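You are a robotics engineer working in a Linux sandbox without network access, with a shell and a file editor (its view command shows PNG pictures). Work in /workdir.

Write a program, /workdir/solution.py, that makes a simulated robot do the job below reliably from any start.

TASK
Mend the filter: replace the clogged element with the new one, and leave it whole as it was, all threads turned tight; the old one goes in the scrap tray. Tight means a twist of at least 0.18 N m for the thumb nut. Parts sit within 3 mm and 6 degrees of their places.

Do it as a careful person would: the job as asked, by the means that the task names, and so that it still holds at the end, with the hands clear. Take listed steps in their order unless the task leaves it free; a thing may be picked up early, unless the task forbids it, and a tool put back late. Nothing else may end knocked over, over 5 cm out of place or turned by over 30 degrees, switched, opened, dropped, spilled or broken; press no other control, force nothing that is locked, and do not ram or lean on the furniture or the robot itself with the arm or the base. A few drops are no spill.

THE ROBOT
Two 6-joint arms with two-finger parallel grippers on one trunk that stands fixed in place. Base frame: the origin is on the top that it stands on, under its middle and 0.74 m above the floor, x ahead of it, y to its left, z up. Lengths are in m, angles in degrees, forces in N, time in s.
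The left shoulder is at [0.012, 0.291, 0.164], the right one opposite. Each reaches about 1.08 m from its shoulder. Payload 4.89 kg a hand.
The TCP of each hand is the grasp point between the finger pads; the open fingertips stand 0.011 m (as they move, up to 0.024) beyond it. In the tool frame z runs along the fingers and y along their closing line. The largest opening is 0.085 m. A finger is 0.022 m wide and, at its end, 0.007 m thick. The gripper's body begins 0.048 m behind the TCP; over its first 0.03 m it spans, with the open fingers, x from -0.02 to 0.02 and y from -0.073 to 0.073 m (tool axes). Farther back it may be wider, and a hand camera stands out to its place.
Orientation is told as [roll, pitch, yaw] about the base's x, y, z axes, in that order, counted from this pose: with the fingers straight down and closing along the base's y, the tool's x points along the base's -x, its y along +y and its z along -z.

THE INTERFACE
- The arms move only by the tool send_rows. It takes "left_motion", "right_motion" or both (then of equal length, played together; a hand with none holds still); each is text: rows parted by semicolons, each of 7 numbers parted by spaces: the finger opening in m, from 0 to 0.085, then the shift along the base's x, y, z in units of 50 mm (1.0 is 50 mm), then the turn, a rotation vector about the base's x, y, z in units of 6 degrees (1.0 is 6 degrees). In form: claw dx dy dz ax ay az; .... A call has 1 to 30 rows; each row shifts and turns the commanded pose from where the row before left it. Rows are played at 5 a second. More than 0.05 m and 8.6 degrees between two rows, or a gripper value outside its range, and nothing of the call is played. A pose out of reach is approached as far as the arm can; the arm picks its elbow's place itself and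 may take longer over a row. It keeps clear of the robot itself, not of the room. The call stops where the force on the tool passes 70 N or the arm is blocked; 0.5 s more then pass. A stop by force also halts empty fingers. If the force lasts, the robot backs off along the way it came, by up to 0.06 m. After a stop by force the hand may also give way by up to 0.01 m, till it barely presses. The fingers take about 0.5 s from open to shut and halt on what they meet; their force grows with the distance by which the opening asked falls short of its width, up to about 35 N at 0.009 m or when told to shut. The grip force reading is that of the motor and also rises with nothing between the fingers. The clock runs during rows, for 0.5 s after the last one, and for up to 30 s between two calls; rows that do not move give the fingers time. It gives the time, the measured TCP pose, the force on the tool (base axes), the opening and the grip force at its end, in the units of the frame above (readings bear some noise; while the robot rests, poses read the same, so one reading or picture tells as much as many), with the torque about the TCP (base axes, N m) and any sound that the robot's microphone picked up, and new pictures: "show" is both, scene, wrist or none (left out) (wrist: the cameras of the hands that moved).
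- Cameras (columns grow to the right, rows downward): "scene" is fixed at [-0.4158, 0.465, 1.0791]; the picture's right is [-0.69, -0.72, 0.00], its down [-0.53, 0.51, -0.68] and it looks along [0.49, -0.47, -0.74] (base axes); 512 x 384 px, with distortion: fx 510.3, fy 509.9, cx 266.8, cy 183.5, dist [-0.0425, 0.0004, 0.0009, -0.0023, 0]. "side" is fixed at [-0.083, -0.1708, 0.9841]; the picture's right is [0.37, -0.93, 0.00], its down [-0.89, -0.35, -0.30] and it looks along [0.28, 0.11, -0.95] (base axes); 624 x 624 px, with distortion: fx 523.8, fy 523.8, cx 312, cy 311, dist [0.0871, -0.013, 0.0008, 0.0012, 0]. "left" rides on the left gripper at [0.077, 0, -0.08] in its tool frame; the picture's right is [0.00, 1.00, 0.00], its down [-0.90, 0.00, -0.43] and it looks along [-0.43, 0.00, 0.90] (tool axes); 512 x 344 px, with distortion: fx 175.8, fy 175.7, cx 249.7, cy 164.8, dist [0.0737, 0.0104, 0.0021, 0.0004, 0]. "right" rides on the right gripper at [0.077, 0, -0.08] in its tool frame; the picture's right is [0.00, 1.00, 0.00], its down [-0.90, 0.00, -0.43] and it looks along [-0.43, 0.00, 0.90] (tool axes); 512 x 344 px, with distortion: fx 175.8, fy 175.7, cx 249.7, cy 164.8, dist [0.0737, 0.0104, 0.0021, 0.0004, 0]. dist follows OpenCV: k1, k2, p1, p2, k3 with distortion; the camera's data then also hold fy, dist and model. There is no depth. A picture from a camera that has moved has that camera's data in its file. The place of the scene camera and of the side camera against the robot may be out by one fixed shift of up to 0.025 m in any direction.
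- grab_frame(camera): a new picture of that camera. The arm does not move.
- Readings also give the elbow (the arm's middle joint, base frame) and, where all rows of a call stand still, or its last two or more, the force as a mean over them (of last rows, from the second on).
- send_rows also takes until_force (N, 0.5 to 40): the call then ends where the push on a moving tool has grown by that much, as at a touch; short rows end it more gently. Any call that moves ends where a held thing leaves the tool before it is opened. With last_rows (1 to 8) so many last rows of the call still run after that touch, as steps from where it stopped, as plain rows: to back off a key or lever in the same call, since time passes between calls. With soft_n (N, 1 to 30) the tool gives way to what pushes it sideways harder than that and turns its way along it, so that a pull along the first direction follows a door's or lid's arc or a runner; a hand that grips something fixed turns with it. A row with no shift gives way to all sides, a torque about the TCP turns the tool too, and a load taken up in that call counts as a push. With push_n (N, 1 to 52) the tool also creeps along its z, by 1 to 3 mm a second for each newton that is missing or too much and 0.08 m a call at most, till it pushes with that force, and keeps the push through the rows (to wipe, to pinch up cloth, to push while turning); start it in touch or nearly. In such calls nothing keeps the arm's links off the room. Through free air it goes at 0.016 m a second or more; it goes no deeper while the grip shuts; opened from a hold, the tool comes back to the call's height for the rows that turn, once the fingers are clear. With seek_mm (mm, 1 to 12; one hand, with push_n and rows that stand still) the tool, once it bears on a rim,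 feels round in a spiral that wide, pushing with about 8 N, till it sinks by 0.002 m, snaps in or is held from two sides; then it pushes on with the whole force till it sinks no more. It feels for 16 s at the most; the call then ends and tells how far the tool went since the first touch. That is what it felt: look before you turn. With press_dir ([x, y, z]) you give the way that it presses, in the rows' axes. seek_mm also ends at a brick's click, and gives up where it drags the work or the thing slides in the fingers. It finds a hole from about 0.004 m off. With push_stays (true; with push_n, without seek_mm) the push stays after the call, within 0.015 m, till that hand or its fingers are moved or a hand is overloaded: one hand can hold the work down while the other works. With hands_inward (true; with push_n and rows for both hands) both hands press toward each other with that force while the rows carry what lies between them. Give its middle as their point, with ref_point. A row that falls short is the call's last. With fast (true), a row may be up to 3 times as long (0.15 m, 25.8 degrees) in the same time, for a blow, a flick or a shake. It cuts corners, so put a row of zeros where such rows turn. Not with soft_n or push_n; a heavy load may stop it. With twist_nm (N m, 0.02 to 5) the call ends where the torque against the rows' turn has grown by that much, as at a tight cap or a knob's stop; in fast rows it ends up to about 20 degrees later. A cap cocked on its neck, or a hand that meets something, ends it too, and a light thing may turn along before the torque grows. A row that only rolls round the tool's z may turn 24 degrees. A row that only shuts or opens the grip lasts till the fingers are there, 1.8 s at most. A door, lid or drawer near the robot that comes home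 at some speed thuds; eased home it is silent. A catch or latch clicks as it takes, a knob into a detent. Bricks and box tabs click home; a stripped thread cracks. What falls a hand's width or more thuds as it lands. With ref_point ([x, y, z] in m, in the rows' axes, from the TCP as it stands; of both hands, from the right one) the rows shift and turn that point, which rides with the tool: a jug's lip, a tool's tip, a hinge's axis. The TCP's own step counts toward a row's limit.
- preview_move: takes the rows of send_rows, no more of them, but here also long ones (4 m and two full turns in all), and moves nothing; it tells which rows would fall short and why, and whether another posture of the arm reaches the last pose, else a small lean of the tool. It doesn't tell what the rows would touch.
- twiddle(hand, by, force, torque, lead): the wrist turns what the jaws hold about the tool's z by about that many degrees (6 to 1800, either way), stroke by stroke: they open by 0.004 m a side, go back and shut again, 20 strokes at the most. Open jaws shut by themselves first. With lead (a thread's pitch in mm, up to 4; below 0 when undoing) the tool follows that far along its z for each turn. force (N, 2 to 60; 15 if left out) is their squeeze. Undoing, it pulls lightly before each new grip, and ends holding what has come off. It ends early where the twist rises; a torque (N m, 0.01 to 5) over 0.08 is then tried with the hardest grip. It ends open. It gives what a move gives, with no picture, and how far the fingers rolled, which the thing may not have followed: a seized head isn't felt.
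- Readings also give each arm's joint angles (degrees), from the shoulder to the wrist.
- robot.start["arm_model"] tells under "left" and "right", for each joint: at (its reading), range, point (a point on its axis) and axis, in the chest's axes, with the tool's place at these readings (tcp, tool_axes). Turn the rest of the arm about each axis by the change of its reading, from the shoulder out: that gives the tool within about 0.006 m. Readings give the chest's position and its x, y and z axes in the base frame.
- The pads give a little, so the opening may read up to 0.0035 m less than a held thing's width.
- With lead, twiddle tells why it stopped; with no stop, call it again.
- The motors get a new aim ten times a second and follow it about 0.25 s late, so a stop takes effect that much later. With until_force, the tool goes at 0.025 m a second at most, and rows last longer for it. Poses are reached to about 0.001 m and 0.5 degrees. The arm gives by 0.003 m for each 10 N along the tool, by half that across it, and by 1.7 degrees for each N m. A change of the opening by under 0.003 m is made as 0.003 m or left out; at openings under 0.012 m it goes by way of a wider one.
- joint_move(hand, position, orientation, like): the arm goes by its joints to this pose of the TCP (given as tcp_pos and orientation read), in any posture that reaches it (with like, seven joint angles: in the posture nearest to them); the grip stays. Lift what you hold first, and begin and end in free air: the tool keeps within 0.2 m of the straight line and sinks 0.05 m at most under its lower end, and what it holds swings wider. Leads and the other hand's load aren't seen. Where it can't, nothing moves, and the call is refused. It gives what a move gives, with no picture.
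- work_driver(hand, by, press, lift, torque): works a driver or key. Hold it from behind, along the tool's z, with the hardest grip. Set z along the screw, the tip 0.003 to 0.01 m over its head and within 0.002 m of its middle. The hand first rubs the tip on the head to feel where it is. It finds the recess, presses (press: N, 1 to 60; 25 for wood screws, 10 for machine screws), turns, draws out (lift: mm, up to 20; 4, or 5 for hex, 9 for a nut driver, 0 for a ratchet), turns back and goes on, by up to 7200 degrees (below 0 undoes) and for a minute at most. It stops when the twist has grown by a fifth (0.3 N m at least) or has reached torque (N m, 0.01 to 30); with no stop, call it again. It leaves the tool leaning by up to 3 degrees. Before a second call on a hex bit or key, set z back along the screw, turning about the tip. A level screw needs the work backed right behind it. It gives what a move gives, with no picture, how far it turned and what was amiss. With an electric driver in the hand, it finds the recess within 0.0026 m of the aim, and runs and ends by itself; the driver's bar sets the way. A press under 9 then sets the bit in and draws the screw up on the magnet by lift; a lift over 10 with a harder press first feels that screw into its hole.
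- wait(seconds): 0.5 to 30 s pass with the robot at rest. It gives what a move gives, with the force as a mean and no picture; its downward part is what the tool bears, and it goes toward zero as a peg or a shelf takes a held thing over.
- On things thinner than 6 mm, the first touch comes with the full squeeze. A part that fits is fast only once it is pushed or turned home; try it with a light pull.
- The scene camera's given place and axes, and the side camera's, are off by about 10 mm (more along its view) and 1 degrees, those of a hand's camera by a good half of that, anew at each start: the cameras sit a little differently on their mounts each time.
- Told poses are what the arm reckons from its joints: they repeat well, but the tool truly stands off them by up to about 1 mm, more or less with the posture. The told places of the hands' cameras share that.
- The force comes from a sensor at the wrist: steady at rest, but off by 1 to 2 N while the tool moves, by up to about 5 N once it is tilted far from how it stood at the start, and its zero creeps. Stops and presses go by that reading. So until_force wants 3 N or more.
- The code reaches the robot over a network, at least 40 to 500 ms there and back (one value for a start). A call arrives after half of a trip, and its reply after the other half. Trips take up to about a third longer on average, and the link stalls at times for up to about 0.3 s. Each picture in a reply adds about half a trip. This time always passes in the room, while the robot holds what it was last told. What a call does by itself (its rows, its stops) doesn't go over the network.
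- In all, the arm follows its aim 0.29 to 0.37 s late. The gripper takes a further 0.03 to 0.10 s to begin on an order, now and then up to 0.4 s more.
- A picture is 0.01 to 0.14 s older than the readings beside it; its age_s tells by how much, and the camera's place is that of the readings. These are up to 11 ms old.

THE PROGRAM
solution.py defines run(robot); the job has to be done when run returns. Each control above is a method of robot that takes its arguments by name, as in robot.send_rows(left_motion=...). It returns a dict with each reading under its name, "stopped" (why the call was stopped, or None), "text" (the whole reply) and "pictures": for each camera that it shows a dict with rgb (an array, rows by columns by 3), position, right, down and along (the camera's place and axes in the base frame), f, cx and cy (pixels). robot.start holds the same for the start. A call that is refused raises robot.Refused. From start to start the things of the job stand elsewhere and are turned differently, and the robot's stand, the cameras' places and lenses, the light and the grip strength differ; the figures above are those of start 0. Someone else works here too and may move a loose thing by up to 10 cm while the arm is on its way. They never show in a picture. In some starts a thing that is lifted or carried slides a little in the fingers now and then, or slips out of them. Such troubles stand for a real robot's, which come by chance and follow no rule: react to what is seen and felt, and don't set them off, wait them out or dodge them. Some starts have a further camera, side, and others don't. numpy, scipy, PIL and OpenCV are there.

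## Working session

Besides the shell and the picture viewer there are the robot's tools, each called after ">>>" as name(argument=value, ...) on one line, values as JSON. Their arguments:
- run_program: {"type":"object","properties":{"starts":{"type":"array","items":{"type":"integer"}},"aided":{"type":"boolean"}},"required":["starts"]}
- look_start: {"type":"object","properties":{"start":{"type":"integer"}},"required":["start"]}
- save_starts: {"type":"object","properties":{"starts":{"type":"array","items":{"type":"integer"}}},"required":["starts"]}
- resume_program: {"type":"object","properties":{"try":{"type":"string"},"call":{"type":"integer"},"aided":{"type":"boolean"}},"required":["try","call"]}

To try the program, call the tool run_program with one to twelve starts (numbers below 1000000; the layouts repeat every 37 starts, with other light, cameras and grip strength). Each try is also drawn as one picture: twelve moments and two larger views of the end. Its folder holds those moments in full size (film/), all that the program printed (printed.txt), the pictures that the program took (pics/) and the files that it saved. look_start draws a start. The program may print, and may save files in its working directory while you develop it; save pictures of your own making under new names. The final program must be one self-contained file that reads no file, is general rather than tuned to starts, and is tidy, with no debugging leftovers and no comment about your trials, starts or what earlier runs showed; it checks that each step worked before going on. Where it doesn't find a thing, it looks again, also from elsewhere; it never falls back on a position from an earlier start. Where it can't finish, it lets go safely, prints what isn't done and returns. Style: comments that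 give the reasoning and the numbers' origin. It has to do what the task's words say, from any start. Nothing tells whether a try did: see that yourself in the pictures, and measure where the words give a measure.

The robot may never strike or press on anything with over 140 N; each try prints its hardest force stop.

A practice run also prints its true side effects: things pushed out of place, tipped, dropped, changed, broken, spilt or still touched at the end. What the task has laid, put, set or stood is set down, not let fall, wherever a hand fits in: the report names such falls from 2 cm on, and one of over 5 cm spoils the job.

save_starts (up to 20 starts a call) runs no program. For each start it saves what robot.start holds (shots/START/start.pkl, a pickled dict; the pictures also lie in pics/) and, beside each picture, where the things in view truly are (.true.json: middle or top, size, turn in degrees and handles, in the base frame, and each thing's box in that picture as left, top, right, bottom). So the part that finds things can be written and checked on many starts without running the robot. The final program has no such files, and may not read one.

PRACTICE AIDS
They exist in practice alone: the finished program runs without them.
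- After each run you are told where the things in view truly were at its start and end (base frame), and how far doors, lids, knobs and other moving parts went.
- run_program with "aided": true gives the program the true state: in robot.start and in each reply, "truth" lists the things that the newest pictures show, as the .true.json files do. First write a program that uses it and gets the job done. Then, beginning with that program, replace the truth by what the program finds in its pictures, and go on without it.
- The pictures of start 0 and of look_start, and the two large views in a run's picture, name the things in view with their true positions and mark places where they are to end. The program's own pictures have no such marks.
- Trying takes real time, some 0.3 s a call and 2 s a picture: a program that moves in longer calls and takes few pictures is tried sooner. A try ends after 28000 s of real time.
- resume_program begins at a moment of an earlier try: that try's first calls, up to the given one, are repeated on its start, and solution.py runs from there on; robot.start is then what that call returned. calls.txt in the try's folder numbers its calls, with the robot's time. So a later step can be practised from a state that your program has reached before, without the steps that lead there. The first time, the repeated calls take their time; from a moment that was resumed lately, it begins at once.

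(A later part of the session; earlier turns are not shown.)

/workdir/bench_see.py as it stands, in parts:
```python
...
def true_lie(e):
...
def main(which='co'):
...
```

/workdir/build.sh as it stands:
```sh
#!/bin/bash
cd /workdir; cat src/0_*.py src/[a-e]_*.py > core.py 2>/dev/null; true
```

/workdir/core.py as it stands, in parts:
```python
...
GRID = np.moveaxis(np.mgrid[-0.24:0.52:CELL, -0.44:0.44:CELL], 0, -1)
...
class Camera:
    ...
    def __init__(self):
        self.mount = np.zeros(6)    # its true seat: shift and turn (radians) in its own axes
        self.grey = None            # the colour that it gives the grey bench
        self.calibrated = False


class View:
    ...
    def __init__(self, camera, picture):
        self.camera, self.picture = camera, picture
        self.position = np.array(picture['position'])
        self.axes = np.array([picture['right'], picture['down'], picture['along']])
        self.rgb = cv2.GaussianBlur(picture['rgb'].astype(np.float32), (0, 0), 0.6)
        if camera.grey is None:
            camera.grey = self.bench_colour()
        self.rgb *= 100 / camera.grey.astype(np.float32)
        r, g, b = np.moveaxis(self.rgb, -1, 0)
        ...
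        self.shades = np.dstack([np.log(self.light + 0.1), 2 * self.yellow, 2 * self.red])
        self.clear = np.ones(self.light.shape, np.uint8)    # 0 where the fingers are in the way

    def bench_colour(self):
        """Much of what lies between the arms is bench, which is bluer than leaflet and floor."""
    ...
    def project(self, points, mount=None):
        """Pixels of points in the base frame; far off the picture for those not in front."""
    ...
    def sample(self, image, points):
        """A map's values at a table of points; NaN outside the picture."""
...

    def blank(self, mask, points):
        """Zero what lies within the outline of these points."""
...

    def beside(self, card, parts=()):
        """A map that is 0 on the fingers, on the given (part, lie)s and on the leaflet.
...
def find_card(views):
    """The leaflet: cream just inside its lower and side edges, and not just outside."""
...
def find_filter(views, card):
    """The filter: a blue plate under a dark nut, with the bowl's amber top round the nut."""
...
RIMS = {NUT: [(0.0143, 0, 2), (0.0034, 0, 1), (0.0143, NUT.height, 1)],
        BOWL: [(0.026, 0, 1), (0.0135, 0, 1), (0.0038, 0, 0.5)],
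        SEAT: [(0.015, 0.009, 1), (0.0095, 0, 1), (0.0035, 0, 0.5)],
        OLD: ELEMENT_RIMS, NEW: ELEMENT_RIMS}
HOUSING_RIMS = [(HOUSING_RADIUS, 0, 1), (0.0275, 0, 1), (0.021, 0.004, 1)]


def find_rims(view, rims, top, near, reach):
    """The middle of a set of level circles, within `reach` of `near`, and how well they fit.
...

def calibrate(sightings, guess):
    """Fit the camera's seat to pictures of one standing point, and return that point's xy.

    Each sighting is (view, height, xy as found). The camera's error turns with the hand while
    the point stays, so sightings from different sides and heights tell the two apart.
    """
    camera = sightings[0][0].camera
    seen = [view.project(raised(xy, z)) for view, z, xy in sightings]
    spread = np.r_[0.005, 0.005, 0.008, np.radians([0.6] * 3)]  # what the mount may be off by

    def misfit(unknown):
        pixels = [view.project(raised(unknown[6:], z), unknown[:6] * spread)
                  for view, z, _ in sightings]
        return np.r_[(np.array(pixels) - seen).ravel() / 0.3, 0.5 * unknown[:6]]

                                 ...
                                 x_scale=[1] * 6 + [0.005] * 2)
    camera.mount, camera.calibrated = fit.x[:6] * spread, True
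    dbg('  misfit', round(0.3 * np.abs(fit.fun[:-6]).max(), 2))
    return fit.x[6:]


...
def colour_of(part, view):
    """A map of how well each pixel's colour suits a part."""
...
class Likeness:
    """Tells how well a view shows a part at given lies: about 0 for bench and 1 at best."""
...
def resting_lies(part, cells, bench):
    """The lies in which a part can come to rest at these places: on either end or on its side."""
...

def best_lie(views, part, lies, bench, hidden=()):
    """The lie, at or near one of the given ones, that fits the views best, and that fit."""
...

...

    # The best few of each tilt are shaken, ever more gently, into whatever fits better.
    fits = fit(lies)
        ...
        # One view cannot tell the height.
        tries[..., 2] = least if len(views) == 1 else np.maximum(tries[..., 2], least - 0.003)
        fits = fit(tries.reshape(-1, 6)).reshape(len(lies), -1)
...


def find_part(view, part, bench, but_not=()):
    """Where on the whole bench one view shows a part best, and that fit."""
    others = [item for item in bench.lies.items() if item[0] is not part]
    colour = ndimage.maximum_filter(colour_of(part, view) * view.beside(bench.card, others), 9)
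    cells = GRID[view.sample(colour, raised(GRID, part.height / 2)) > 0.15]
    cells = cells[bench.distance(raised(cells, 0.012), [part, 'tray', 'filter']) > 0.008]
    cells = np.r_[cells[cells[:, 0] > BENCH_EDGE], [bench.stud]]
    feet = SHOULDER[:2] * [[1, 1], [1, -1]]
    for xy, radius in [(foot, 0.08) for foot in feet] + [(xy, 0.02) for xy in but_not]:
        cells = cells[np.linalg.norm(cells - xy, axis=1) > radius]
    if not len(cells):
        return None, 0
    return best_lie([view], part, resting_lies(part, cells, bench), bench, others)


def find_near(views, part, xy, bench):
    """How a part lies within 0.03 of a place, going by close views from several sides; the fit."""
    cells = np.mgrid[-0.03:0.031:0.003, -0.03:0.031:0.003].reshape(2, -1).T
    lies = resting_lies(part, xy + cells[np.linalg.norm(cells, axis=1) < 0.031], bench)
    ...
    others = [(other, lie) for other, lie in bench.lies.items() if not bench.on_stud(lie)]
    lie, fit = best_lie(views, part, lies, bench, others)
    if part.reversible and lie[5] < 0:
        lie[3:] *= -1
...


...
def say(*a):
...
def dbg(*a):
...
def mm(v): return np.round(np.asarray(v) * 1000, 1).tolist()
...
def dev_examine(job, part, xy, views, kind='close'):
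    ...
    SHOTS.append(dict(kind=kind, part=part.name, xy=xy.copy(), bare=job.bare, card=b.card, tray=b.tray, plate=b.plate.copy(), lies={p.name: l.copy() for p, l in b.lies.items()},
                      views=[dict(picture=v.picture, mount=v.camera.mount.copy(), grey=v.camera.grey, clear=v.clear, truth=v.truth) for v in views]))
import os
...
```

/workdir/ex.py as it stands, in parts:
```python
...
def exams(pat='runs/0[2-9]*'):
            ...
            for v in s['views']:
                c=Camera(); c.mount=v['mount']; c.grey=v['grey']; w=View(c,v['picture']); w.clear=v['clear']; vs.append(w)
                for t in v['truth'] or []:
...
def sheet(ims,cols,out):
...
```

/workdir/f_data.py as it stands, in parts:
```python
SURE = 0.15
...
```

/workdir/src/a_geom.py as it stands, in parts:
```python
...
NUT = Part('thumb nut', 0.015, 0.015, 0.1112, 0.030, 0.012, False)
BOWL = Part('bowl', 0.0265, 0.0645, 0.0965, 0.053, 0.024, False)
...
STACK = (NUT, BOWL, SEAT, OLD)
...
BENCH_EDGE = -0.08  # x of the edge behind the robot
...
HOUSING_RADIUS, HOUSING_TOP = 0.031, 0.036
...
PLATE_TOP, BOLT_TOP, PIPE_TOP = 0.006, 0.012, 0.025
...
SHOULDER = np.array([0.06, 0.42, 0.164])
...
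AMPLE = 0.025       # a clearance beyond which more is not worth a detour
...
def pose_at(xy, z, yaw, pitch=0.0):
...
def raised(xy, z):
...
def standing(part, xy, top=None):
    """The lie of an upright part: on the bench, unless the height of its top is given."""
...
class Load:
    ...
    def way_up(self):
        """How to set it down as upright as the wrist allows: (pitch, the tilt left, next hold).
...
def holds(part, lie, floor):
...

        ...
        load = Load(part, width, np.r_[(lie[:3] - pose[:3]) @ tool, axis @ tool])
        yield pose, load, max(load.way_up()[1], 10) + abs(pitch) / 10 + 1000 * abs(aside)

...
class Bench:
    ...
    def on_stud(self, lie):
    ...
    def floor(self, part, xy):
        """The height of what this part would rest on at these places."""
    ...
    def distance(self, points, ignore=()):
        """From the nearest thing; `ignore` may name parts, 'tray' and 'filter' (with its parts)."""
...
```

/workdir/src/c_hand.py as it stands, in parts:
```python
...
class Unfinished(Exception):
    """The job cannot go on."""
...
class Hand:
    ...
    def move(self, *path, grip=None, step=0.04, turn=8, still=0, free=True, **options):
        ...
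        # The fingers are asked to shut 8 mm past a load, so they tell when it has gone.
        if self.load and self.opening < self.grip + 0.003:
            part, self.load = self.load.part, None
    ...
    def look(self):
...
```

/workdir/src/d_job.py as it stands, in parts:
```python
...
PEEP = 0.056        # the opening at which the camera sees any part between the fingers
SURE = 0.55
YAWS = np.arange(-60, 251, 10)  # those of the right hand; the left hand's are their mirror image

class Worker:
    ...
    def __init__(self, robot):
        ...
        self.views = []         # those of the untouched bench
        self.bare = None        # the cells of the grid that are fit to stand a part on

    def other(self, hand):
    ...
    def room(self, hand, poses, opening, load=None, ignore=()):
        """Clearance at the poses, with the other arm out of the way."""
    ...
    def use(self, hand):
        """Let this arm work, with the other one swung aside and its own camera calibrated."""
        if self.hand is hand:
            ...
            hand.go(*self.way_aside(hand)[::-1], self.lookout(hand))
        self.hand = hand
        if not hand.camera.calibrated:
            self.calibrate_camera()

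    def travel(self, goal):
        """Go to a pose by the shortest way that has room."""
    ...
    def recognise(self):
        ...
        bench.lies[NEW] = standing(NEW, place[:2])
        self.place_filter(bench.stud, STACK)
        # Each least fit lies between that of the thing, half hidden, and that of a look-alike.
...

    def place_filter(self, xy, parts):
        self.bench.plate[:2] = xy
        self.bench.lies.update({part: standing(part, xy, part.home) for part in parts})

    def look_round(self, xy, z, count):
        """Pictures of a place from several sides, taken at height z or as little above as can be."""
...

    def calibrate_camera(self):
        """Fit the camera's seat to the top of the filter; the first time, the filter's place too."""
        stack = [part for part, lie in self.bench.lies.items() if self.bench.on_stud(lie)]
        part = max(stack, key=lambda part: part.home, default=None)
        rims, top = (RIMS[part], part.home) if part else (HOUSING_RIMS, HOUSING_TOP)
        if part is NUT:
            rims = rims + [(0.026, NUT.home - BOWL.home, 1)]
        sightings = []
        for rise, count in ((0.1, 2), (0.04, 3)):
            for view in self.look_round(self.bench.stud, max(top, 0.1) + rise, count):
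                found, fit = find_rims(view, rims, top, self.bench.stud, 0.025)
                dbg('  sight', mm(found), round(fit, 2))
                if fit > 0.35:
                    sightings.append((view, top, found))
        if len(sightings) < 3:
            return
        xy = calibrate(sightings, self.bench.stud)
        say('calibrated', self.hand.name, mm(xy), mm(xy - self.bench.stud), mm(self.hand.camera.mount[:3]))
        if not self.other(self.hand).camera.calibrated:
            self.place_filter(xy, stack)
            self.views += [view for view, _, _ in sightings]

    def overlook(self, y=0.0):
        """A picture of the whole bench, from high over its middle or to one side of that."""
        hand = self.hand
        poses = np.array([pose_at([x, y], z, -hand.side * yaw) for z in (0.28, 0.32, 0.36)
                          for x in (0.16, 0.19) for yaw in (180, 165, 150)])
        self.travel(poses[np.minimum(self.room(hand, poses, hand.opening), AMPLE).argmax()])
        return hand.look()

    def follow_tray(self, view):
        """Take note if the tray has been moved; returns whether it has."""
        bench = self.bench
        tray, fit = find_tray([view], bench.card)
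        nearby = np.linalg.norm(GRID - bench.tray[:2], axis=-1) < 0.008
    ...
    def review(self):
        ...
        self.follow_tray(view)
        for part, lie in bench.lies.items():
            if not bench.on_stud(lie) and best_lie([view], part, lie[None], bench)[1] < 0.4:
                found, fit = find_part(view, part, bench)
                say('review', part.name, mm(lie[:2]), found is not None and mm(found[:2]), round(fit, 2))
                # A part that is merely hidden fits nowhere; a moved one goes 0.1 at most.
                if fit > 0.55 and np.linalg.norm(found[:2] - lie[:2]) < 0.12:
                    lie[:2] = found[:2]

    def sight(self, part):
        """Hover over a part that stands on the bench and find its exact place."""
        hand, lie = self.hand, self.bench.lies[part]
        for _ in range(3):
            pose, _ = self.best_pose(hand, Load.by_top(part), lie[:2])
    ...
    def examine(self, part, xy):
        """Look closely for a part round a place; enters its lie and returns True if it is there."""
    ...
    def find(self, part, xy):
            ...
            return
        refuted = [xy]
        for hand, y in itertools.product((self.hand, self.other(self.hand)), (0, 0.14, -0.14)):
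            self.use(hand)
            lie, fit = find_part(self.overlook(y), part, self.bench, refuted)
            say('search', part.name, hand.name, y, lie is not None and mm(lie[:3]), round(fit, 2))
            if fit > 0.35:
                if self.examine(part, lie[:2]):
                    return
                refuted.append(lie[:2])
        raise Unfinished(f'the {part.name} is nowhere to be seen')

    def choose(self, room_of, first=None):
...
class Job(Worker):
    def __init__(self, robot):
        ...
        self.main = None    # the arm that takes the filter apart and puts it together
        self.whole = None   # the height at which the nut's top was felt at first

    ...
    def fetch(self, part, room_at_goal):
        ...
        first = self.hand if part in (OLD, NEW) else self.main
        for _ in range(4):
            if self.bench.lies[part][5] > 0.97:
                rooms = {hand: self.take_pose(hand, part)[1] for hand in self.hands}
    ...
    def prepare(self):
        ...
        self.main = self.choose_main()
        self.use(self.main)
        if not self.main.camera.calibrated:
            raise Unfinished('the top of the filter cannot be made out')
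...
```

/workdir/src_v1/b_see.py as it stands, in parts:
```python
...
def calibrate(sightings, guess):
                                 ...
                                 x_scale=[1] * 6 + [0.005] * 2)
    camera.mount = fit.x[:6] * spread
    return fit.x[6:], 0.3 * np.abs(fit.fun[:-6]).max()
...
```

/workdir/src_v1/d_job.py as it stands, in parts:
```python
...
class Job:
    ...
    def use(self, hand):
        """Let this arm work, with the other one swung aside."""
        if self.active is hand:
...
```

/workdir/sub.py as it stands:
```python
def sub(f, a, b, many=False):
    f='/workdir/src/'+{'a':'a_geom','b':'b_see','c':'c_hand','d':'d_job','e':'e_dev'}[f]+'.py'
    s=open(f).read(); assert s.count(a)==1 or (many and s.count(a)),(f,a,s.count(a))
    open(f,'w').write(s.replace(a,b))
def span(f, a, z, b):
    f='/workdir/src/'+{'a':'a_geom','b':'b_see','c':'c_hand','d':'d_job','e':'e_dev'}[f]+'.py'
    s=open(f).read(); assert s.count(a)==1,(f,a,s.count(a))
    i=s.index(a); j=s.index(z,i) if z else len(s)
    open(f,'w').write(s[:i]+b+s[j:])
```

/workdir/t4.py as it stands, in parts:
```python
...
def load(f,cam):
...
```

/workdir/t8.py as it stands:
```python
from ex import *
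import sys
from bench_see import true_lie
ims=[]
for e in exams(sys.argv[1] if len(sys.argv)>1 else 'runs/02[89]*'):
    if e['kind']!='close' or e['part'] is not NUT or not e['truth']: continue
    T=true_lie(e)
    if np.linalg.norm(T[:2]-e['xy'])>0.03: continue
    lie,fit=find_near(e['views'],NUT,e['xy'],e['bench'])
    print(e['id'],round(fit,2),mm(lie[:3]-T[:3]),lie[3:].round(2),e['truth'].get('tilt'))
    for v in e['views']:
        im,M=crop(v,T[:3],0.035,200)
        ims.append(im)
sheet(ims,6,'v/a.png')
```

```bash
cd /workdir; tail -12 runs/030_start21/log.txt | cut -c1-200; echo; grep -n "calibrated\|  sight" runs/030_start20/log.txt; grep -n -B12 "examine thumb nut \[43.9" runs/030_start20/log.txt | grep -v "true" | cut -c1-150; python3 t8.py 'runs/030*'
```

```text
    l 459.5 [145.4, -10.3, 108.3] [-0.2, 0.2, -140.0] err [0.3, -0.4, -0.0] F [-0.3, 0.5, 0.3] Tz 0.01 op 0.0368 {'until_force': 6}
    l 460.7 [145.4, -10.3, 108.3] [-0.2, 0.2, -140.0] err [0.2, -0.2, -0.0] F [-0.1, 0.5, 0.6] Tz 0.02 op 0.0188 
    l 463.5 [145.0, -9.8, 151.8] [-0.2, 0.2, -140.0] err [-0.1, 0.1, 0.5] F [-0.8, 0.1, -1.1] Tz 0.0 op 0.0188 {'until_force': 15}
  travel [16.4, 15.0] 0.2 2 [[145.0, -9.9, 151.5], [160.1, -33.5, 151.5], [163.9, -39.5, 145.4], [167.7, -45.4, 145.4], [171.4, -51.3, 118.3], [175.2, -57.2, 118.3], [179.0, -63.1, 76.7], [190.3, -80.
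    l 470.0 [229.1, -139.4, 43.1] [0.0, 0.0, 30.1] err [1.1, 0.6, -0.2] F [-1.0, 1.0, -0.3] Tz 0.02 op 0.0188 
FAULT above spring seat ('tilt', 50)
  travel [14.9, 13.1] 1.4 2 [[228.5, -139.8, 43.2], [228.5, -139.8, 43.2], [228.5, -139.8, 51.6], [228.5, -139.8, 62.0], [228.5, -139.8, 76.6], [228.5, -139.8, 95.3], [228.5, -139.8, 95.3], [228.5, -1
    l 476.1 [229.4, -139.7, 43.1] [-0.3, 50.0, -80.3] err [0.9, 0.1, -0.1] F [-1.1, -0.1, 1.0] Tz -0.12 op 0.0188 
    l 479.3 [229.4, -139.7, 43.1] [-0.3, 50.0, -80.3] err [0.5, 0.0, -0.1] F [-1.1, -0.2, 1.3] Tz -0.13 op 0.0108 
MISHAP the spring seat has left the fingers
    l 481.9 [229.3, -139.9, 93.5] [-0.3, 50.0, -80.3] err [0.4, -0.2, 0.3] F [-0.9, 0.2, 0.4] Tz -0.1 op 0.0108 
    l 485.3 [229.3, -139.6, 113.3] [-0.3, 50.0, -80.3] err [0.3, 0.2, -0.0] F [-1.3, 0.3, 0.2] Tz -0.15 op 0.0108 

44:  sight [141.6, 87.8] 0.92
45:  sight [148.5, 91.9] 0.89
68:  sight [147.6, 91.1] 0.87
69:  sight [146.1, 87.8] 0.94
70:  sight [142.1, 88.5] 0.79
72:calibrated right [144.7, 90.4] [-0.4, 2.0] [-1.1, 1.7, 4.3]
375:  sight [159.7, 109.0] 0.53
376:  sight [162.4, 76.3] 0.39
399:  sight [143.5, 90.8] 0.37
400:  sight [141.8, 113.2] 0.42
401:  sight [148.0, 107.9] 0.42
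403:calibrated left [152.6, 91.4] [8.0, 1.2] [42.6, 5.1, 77.4]
867-  travel [18.3, 12.4] 2.0 2 [[44.0, 88.9, 70.1], [43.9, 88.8, 70.1], [43.9, 88.8, 70.0]]
868-    l 882.3 [44.2, 88.9, 70.3] [-0.3, -0.4, -139.9] err [0.3, 0.1, 0.3] F [0.3, -0.3, 1.3] Tz 0.01 op 0.0561 
874:examine thumb nut [43.9, 88.8] [57.1, 90.5, 9.7] [-0.11 -0.37 -0.92] 0.23
030_13_1 0.51 [-1.1, 1.0, 0.1] [-0.1  -0.04  0.99] 0
030_14_1 0.56 [-0.2, -0.4, -1.3] [-0.89  0.45 -0.03] 90
030_15_1 0.29 [7.5, -1.3, -1.4] [-0.14  0.06  0.99] 0
030_15_4 0.56 [-0.8, 1.4, -0.1] [ 0.42 -0.91 -0.  ] 90
030_15_6 0.61 [-1.0, 0.8, -0.5] [ 0.18  0.98 -0.04] 90
030_15_9 0.6 [0.0, 0.4, 0.2] [-0.52  0.86 -0.04] 90
030_15_11 0.55 [0.1, 0.2, -1.0] [-0.04 -0.    1.  ] 0
030_15_22 0.37 [10.1, -6.1, -2.7] [-0.04  0.04  1.  ] 0
030_15_24 0.61 [0.2, 0.3, -0.1] [ 0.51 -0.86 -0.04] 90
030_15_27 0.54 [0.4, -0.5, -1.2] [-0.05  0.04  1.  ] 0
030_16_2 0.58 [0.3, 0.2, -1.3] [ 0.02  0.02 -1.  ] 180
030_16_6 0.52 [-0.6, -0.5, -0.4] [ 0.04 -0.01  1.  ] 0
030_16_8 0.54 [-0.3, -0.0, -1.0] [ 0.01 -0.    1.  ] 0
030_18_2 0.54 [0.4, -0.1, -0.7] [ 0.02 -0.    1.  ] 0
030_19_1 0.63 [-0.4, 0.1, -0.5] [-0.03 -0.01 -1.  ] 180
030_19_4 0.66 [0.0, 1.3, -0.7] [ 0.05  0.04 -1.  ] 180
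030_19_7 0.58 [-0.4, 0.3, -1.3] [-0.1   0.12  0.99] 0
030_20_2 0.56 [0.3, 0.2, -0.3] [ 0.04 -0.01 -1.  ] 180
030_20_4 0.55 [-0.3, 0.4, -0.7] [-0.01  0.01  1.  ] 0
030_20_14 0.45 [-0.2, 0.4, -1.5] [ 0.01  0.01 -1.  ] 180
030_20_17 0.64 [-0.6, -0.1, -0.5] [ 1.    0.04 -0.04] 90
030_20_19 0.23 [10.1, -11.5, 1.7] [-0.11 -0.37 -0.92] 0
030_20_21 0.15 [6.4, -7.4, -0.7] [ 0.08  0.18 -0.98] 0
030_21_1 0.64 [-0.1, -0.6, -0.9] [ 0.05  0.02 -1.  ] 180
030_21_3 0.56 [0.7, 0.1, -1.7] [-0.07 -0.1   0.99] 0
030_21_5 0.52 [0.2, -0.4, -1.3] [-0.09 -0.12  0.99] 0
```

```bash
cd /workdir; grep -h "calibrated\|misfit" runs/030_*/log.txt | paste - - | cut -c1-140; grep -h "misfit" runs/02[1-9]_*/log.txt | sort -k2 -n | tail -5; PAT='runs/030*' python3 bench_see.py
```

```text
  misfit 1.18	calibrated left [143.3, 91.3] [-3.4, 3.0] [-1.7, 4.2, -6.5]
  misfit 0.16	calibrated left [144.5, -10.2] [2.1, -3.1] [3.6, 1.3, 3.8]
  misfit 0.27	calibrated right [145.2, -10.1] [-8.3, -2.7] [4.1, -0.8, -0.8]
  misfit 0.14	calibrated left [144.8, -8.9] [-0.3, 1.3] [-6.6, 2.8, 2.8]
  misfit 0.26	calibrated right [145.2, -9.8] [-1.7, -4.3] [-3.4, 0.2, 7.6]
  misfit 0.21	calibrated right [144.8, 89.4] [-1.7, -2.2] [-3.8, -1.1, 8.5]
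  misfit 0.18	calibrated left [146.3, 89.4] [1.6, 0.2] [2.7, 1.6, 16.0]
  misfit 0.21	calibrated left [144.6, -9.1] [-1.8, -3.0] [2.5, 2.4, 6.6]
  misfit 0.19	calibrated right [144.7, 90.4] [-0.4, 2.0] [-1.1, 1.7, 4.3]
  misfit 18.89	calibrated left [152.6, 91.4] [8.0, 1.2] [42.6, 5.1, 77.4]
  misfit 0.23	calibrated left [144.7, -10.1] [-1.7, 3.7] [-0.6, -2.1, -3.1]
  misfit 0.1	calibrated right [144.9, -10.6] [-0.2, -0.7] [0.7, 4.7, 2.1]
  misfit 0.46
  misfit 0.47
  misfit 0.62
  misfit 1.05
  misfit 1.1
thumb nut 26 true [0.15 0.23 0.29 0.37] med 0.55 | false 6 [('030_20_6', 0.23, [145.6, 135.8, 19.5]), ('030_15_20', 0.16, [164.3, -83.9, 13.6])]
bowl 13 true [0.19 0.3  0.48 0.5 ] med 0.61 | false 7 [('030_15_18', 0.13, [179.2, -7.6, 58.0]), ('030_20_14', 0.11, [130.7, -75.0, 23.7])]
spring seat 5 true [0.75 0.75 0.79 0.89] med 0.79 | false 9 [('030_20_14', 0.33, [127.8, -128.8, 11.9]), ('030_19_18', 0.26, [135.8, -185.0, 17.8])]
clogged element 0 true [] med nan | false 10 [('030_15_20', 0.14, [148.7, -78.3, 38.2]), ('030_19_15', 0.12, [168.1, 44.0, 30.0])]
new element 0 true [] med nan | false 17 [('030_15_6', 0.23, [161.5, 41.3, 24.4]), ('030_15_14', 0.14, [164.2, 31.5, 24.3])]
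  bad [('030_15_1', 'thumb', 0.29, 8, 8, 0), ('030_15_14', 'bowl', 0.71, 0, 83, 52), ('030_15_22', 'thumb', 0.37, 12, 3, 0), ('030_16_11', 'sprin', 0.79, 1, 13, 124), ('030_20_6', 'bowl', 0.3, 15, 68, 29), ('030_20_9', 'bowl', 0.19, 13, 97, 0), ('030_20_19', 'thumb', 0.23, 15, 158, 0), ('030_20_21', 'thumb', 0.15, 10, 169, 0)]
thumb nut 36 first 23 true [0.56, 0.57, 0.58] [('030_13_0', 9, [0.47, 0.46, 0.41], 0, [0.087, 0.115, 0.008]), ('030_14_0', 9, [0.61, 0.64, 0.59], 90, [0.271, 0.03, 0.015]), ('030_15_3', 1, [0.62, 0.58], 90), ('030_15_5', 9, [0.51, 0.57, 0.5], 90, [0.209, 0.055, 0.015]), ('030_15_7', 1, [0.61, 0.56], 90), ('030_15_23', 9, [0.58, 0.58, 0.58], 90, [0.208, -0.105, 0.015]), ('030_18_0', 2, [0.63, 0.63, 0.6], 0), ('030_18_1', 2, [0.68, 0.57, 0.57], 0), ('030_19_0', 1, [0.6, 0.6], 180), ('030_19_2', 9, [0.59, 0.59, 0.53], 180, [0.186, -0.108, 0.008]), ('030_20_13', 1, [0.63, 0.58], 180), ('030_20_15', 1, [0.63, 0.59], 90), ('030_20_20', 9, [0.64, 0.64, 0.48], 0, [0.047, 0.102, 0.008])]
bowl 18 first 13 true [0.38, 0.44, 0.46] [('030_15_12', 2, [0.59, 0.49, 0.46], 52), ('030_15_13', 1, [0.4, 0.38], 52), ('030_20_5', 1, [0.46, 0.44], 29), ('030_20_7', 9, [0.65, 0.6, 0.59], 0, [0.209, 0.203, 0.032]), ('030_20_8', 9, [0.77, 0.53, 0.52], 0, [0.209, 0.203, 0.032])]
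spring seat 8 first 8 true [0.79, 0.91, 0.91] []
numpy/_core/fromnumeric.py:3860: RuntimeWarning: Mean of empty slice.
  return _methods._mean(a, axis=axis, dtype=dtype,
numpy/_core/_methods.py:144: RuntimeWarning: invalid value encountered in scalar divide
  ret = ret.dtype.type(ret / rcount)
```

```bash
cd /workdir; cat > t11.py <<'E'
from ex import *
ES=[e for e in exams('runs/030*') if e['kind']=='over']
ims=[]; 
seen={}
for e in ES:
    v=e['views'][0]; key=(e['id'].rsplit('_',1)[0],tuple(np.round(v.position,2)))
    if key in seen and e['part'] is NUT and len(ims)<12:
        b=seen[key]
        d=cv2.GaussianBlur(v.shades-b.shades,(0,0),1.0)
        m=np.linalg.norm(d,axis=-1)
        print(e['id'],mm(v.position-b.position),np.median(d,(0,1)).round(3),np.percentile(m,[50,80,95]).round(3))
        ims+=[np.clip(v.picture['rgb']*1.3,0,255).astype(np.uint8),np.dstack([np.clip(m*600,0,255).astype(np.uint8)]*3)]
    seen.setdefault(key,v)
sheet(ims[:12],4,'v/a.png')
E
python3 t11.py
```

```text
030_15_2 [0.1, 1.7, -0.9] [-0.053 -0.     0.002] [0.256 0.605 1.113]
030_15_5 [0.8, 1.1, -0.6] [-0.063  0.     0.003] [0.24  0.564 1.152]
030_15_7 [-0.1, 1.7, 0.1] [-0.137  0.001  0.004] [0.276 0.593 1.156]
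030_15_8 [-0.1, 0.4, -0.4] [ 0.002  0.    -0.   ] [0.018 0.158 0.643]
030_15_10 [-0.5, 0.0, 0.3] [ 0.027 -0.001 -0.   ] [0.043 0.242 0.724]
030_15_21 [-0.4, 0.6, 0.3] [-0.064 -0.    -0.   ] [0.068 0.102 0.343]
```

View /workdir/v/a.png

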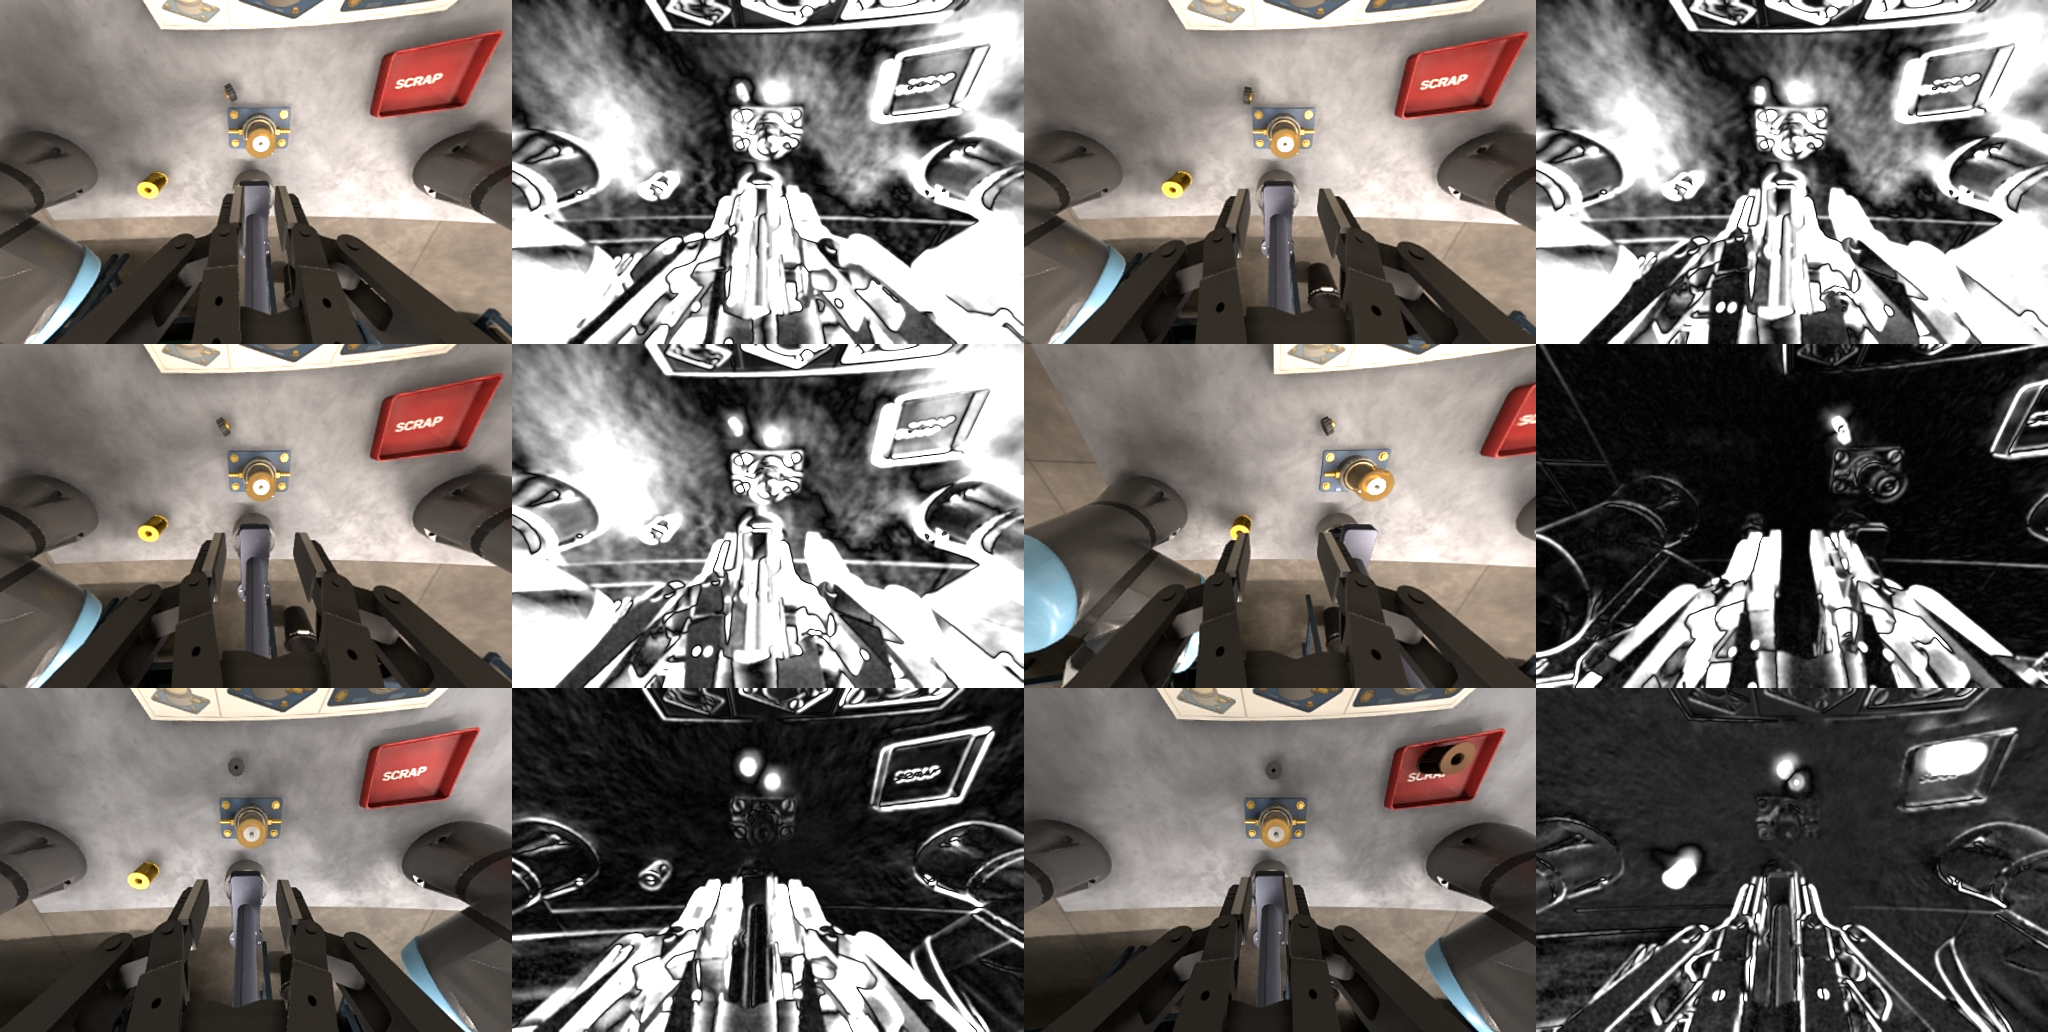

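```bash
cd /workdir; cp -r src src_v2; python3 - <<'E'
from sub import *
# ---- seeing
sub('b','''        self.clear = np.ones(self.light.shape, np.uint8)    # 0 where the fingers are in the way
''','''        self.clear = np.ones(self.light.shape, np.uint8)    # 0 where the fingers are in the way
        self.changed = 1                                    # see compare()
''')
sub('b','''    def blank(self, mask, points):''','''    def compare(self, earlier):
        """Map what has changed since an earlier picture from the same pose, give or take a pixel."""
        before = earlier.shades + np.median(self.shades - earlier.shades, (0, 1))   # the exposure
        low, high = cv2.erode(before, None), cv2.dilate(before, None)
        excess = np.abs(self.shades - np.clip(self.shades, low, high)).sum(-1)
        self.changed = cv2.dilate(np.uint8(cv2.blur(excess, (5, 5)) > 0.06), None, iterations=5)

    def blank(self, mask, points):''')
sub('b','''HOUSING_RIMS = [(HOUSING_RADIUS, 0, 1), (0.0275, 0, 1), (0.021, 0.004, 1)]
''','''FILTER_RIMS = RIMS[NUT] + [(0.026, NUT.home - BOWL.home, 1)]
''')
span('b','def calibrate(sightings','    camera = sightings','''def calibrate(sightings, guess):
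    """Fit the camera's seat to pictures of the nut's top, and return that point's xy.

    Each sighting is (view, xy as found). The camera's error turns with the hand while the point
    stays, so sightings from different sides and heights tell the two apart.
    """
''')
sub('b','[view.project(raised(xy, z)) for view, z, xy in sightings]','[view.project(raised(xy, NUT.home)) for view, xy in sightings]')
sub('b','''        pixels = [view.project(raised(unknown[6:], z), unknown[:6] * spread)
                  for view, z, _ in sightings]
''','''        top, mount = raised(unknown[6:], NUT.home), unknown[:6] * spread
        pixels = [view.project(top, mount) for view, _ in sightings]
''')
sub('b','camera.mount, camera.calibrated = fit.x[:6] * spread, True','camera.mount = fit.x[:6] * spread')
sub('b','        self.calibrated = False\n','')
span('b','def best_lie(','    # The best few','''def best_lie(likenesses, lies, bench):
    """The lie, at or near one of the given ones, that fits the likenesses best, and that fit."""
    part = likenesses[0].part

    def fit(lies):
        batches = np.array_split(lies, len(lies) // 5000 + 1)
        fits = np.mean([np.concatenate([like(b) for b in batches]) for like in likenesses], 0)
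        # The brass bolts and pipes on the filter's plate pass for small parts all too easily.
        return fits - 0.15 * (bench.floor(part, lies[:, :2]) == PLATE_TOP)

''')
sub('b','if len(views) == 1 else','if len(likenesses) == 1 else')
span('b','def find_part(','def find_near','''def find_part(view, part, bench, but_not=()):
    """Where on the whole bench one view shows a part best, and that fit."""
    mask = view.beside(bench.card, [item for item in bench.lies.items() if item[0] is not part])
    colour = ndimage.maximum_filter(colour_of(part, view) * mask, 9)
    cells = GRID[view.sample(colour, raised(GRID, part.height / 2)) > 0.15]
    cells = cells[bench.distance(raised(cells, 0.012), [part, 'tray', 'filter']) > 0.008]
    cells = np.r_[cells[cells[:, 0] > BENCH_EDGE], [bench.stud]]
    feet = SHOULDER[:2] * [[1, 1], [1, -1]]
    for xy, radius in [(foot, 0.08) for foot in feet] + [(xy, 0.02) for xy in but_not]:
        cells = cells[np.linalg.norm(cells - xy, axis=1) > radius]
    if not len(cells):
        return None, 0
    # What has looked like this from the start is hardly a part that has gone astray since.
    likeness = Likeness(view, part, mask * (0.6 + 0.4 * view.changed))
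    return best_lie([likeness], resting_lies(part, cells, bench), bench)


''')
sub('b','''    lie, fit = best_lie(views, part, lies, bench, others)
''','''    likenesses = [Likeness(view, part, view.beside(bench.card, others)) for view in views]
    lie, fit = best_lie(likenesses, lies, bench)
''')
# ---- job
sub('d','''        self.hand = hand
        if not hand.camera.calibrated:
            self.calibrate_camera()
''','''        self.hand = hand
''')
sub('d','with the other one swung aside and its own camera calibrated.','with the other one swung aside.')
span('d','    def calibrate_camera(self):','    def follow_tray(','''    def calibrate_camera(self):
        """Fit the camera's seat, and with it the places of filter and leaflet; returns success."""
        bench, sightings = self.bench, []
        for rise, count in ((0.1, 2), (0.04, 3)):
            for view in self.look_round(bench.stud, NUT.home + rise, count):
                found, fit = find_rims(view, FILTER_RIMS, NUT.home, bench.stud, 0.025)
                dbg('  sight', mm(found), round(fit, 2))
                if fit > 0.35:
                    sightings.append((view, found))
        if len(sightings) < 3:
            return False
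        self.place_filter(calibrate(sightings, bench.stud))
        say('calibrated', self.hand.name, mm(bench.stud), mm(self.hand.camera.mount[:3]))
        views = [view for view in self.views if view.camera is self.hand.camera]
        views += [view for view, _ in sightings]
        bench.card = find_card(views)[0]
        bench.plate[2] = find_filter(views, bench.card)[0][2]
        return True

    def overlook(self, y=0.0):
        """A picture of the whole bench from high up, compared with the first one from there."""
        hand = self.hand
        pose, first = self.first_looks.get((hand, y), (None, None))
        if pose is None:
            poses = np.array([pose_at([x, y], z, -hand.side * yaw) for z in (0.28, 0.32, 0.36)
                              for x in (0.16, 0.19) for yaw in (180, 165, 150)])
            pose = poses[np.minimum(self.room(hand, poses, 0.085), AMPLE).argmax()]
        self.travel(pose)
        view = hand.look()
        view.compare(first or view)
        self.first_looks[hand, y] = pose, first or view
        return view

''')
sub('d','''    def place_filter(self, xy, parts):
        self.bench.plate[:2] = xy
        self.bench.lies.update({part: standing(part, xy, part.home) for part in parts})
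''','''    def place_filter(self, xy):
        self.bench.plate[:2] = xy
        self.bench.lies.update({part: standing(part, xy, part.home) for part in STACK})
''')
sub('d','self.place_filter(bench.stud, STACK)','self.place_filter(bench.stud)')
sub('d','''        self.bare = None        # the cells''','''        self.first_looks = {}   # by (hand, y): the pose and the view of overlook()
        self.bare = None        # the cells''')
span('d','        for part, lie in bench.lies.items():\n            if not bench.on_stud(lie) and best_lie','    def sight(','''        for part, lie in bench.lies.items():
            likeness = Likeness(view, part, view.beside(bench.card))
            if bench.on_stud(lie) or best_lie([likeness], lie[None], bench)[1] > SURE:
                continue
            found, fit = find_part(view, part, bench)
            say('review', part.name, mm(lie[:2]), found is not None and mm(found[:2]), round(fit, 2))
            # A part that is merely hidden fits nowhere; a moved one stands within 0.1 on the bench.
            if (fit > SURE + 0.1 and np.linalg.norm(found[:2] - lie[:2]) < 0.12
                    and abs(found[5]) > 0.9 and not bench.floor(part, found[:2])):
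                lie[:2] = found[:2]

''')
span('d','        refuted = [xy]','        raise Unfinished(f\'the {part.name} is nowhere','''        refuted = [xy]
        for y in OVERLOOKS * 3:
            view = self.overlook(y)
            lie, fit = find_part(view, part, self.bench, refuted)
            say('search', part.name, self.hand.name, y, lie is not None and mm(lie[:3]), round(fit, 2))
            dev_examine(self, part, xy, [view], 'over')
            if fit > 0.3:
                if self.examine(part, lie[:2]):
                    return
                refuted.append(lie[:2])
''')
sub('d','''SURE = 0.55
''','''SURE = 0.4          # a likeness that parts reach, and that bench and fittings stay under
OVERLOOKS = 0, 0.14, -0.14      # the y from which to look over the bench, and round the mast
''')
span('d','        self.use(self.main)\n        if not self.main.camera','        self.whole =','''        for hand in (self.other(self.main), self.main):
            self.use(hand)
            calibrated = self.calibrate_camera() or self.calibrate_camera()
            for y in OVERLOOKS:
                self.overlook(y)
        if not calibrated:
            raise Unfinished('the top of the filter cannot be made out')
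''')
sub('d','for _ in range(4):\n            if self.bench.lies[part][5] > 0.97','for _ in range(8):\n            if self.bench.lies[part][5] > 0.97')
sub('a','''        yield pose, load, max(load.way_up()[1], 10) + abs(pitch) / 10 + 1000 * abs(aside)''','''        _, tilt, next_hold = load.way_up()
        yield pose, load, max(tilt, 10) + 40 * bool(next_hold) + abs(pitch) / 10 + 1000 * abs(aside)''')
sub('c','''        if self.load and self.opening < self.grip + 0.003:''','''        if self.load and (self.opening < self.grip + 0.003 or 'left the tool' in reply['text']):''')
sub('e','''clear=v.clear, truth''','''clear=v.clear, changed=v.changed, truth''')
E
sed -i "s/w.clear=v\['clear'\];/w.clear=v['clear']; w.changed=v.get('changed',1);/" ex.py
./build.sh
cat > t12.py <<'E'
from ex import *
from bench_see import true_lie
ES=[e for e in exams('runs/0[23][0-9]*') if e['kind']=='over' and e['truth']]
seen={}; ims=[]
for e in ES:
    v=e['views'][0]; key=(e['id'].rsplit('_',1)[0],tuple(np.round(v.position,2)),tuple(v.camera.grey))
    if key in seen:
        b,bt=seen[key]; T=true_lie(e)
        v.compare(b)
        ch=v.sample(v.changed,T[None,None,:3])[0,0]
        lie,fit=find_part(v,e['part'],e['bench'])
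        print(e['id'],e['part'].name,e['truth'].get('tilt'),'changed',ch,round(v.changed.mean(),2),round(fit,2),round(np.linalg.norm(lie[:2]-T[:2])*1000),mm(lie[:3]))
        im=np.clip(v.picture['rgb']*1.3,0,255); im[...,1]*=1-0.4*v.changed
        ims.append(im.astype(np.uint8))
    seen.setdefault(key,(v,e))
sheet(ims[::4][:9],3,'v/a.png')
E
python3 t12.py
```

```text
bash:  5821 Killed                     python3 t12.py
```

View /workdir/v/a.png

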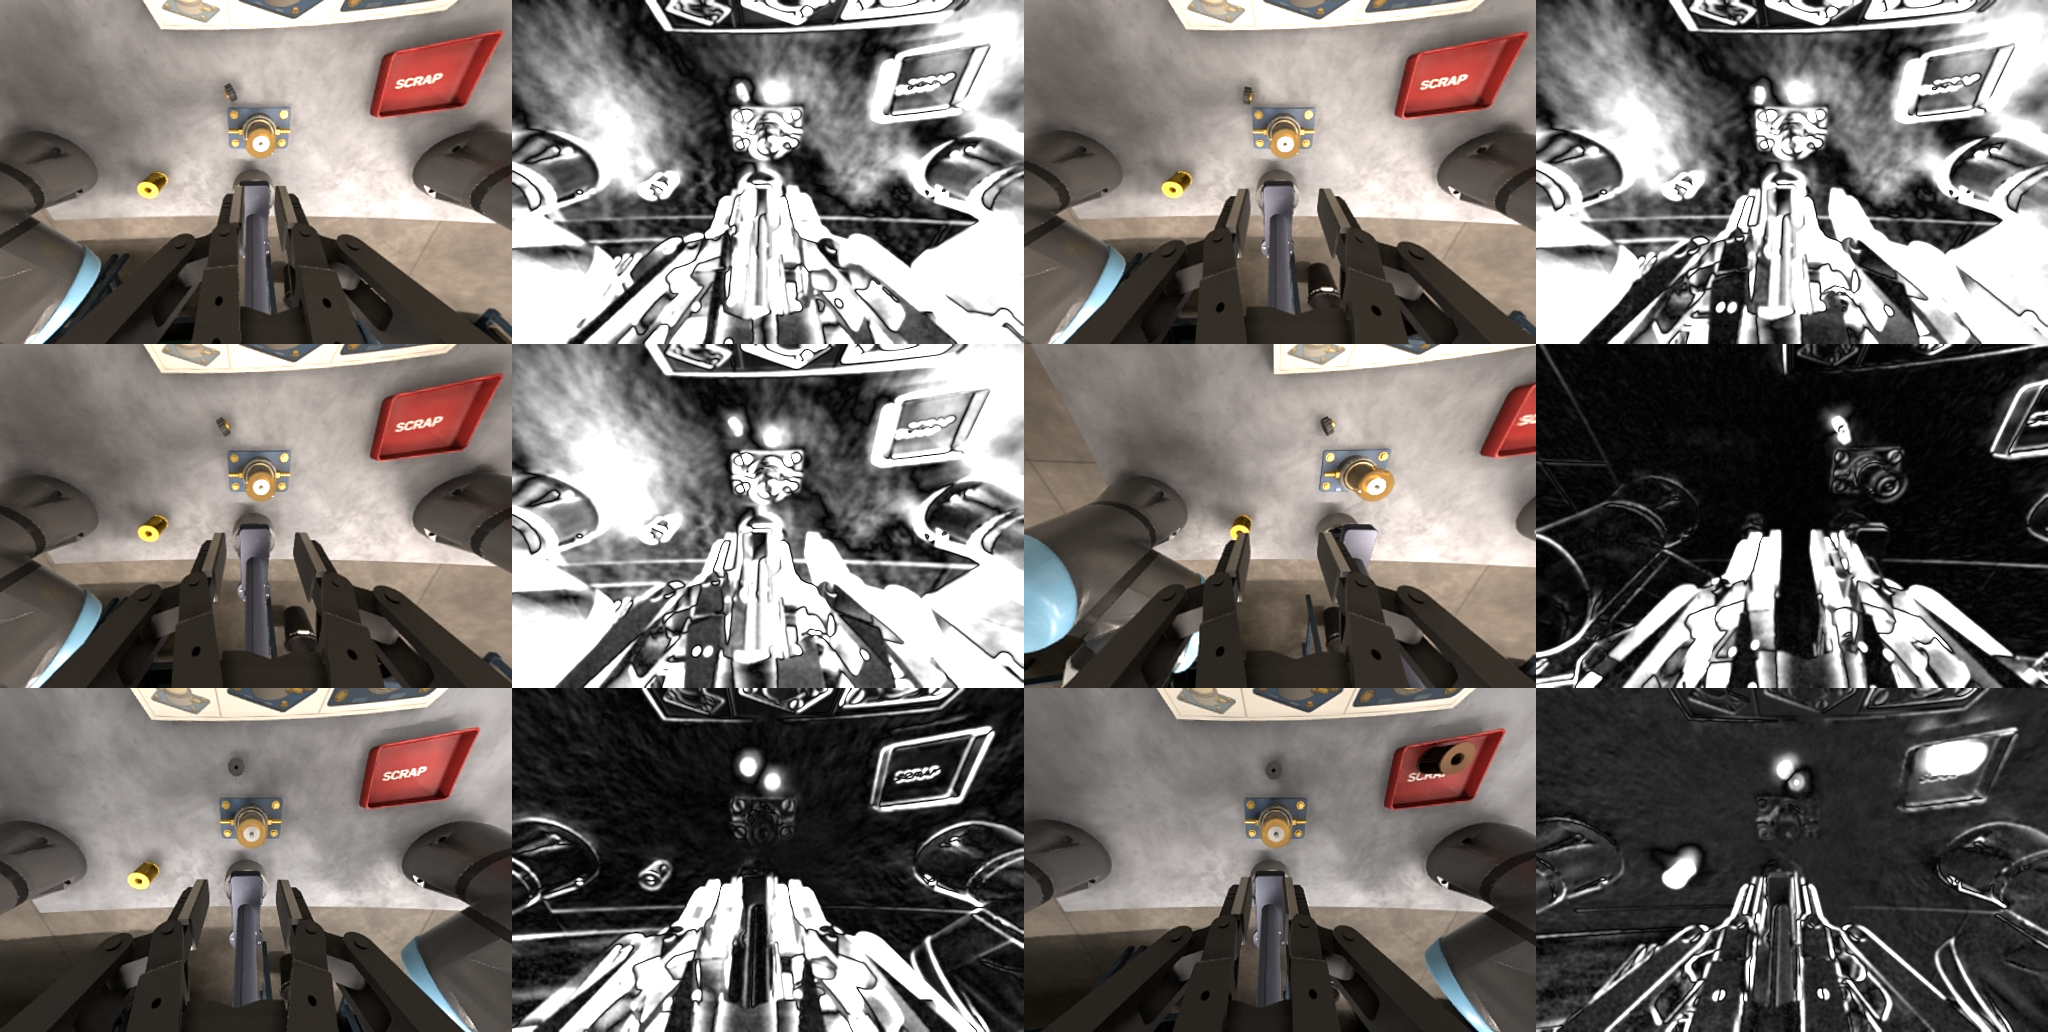

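```bash
cd /workdir; free -m | head -2; cat /sys/fs/cgroup/memory.max 2>/dev/null; sed -i "s/^ES=\[\(.*\)\]$/ES=(\1)/; s/seen.setdefault(key,(v,e))/seen={k:x for k,x in seen.items() if k[0]==key[0]}; seen.setdefault(key,(v,0))/" t12.py; /usr/bin/env time -v python3 t12.py 2>&1 | grep -v "^\s[A-LN-Z]" | head -70 || python3 t12.py
```

```text
               total        used        free      shared  buff/cache   available
Mem:            3984         281        3790          13          74        3703
env: ‘time’: No such file or directory
```

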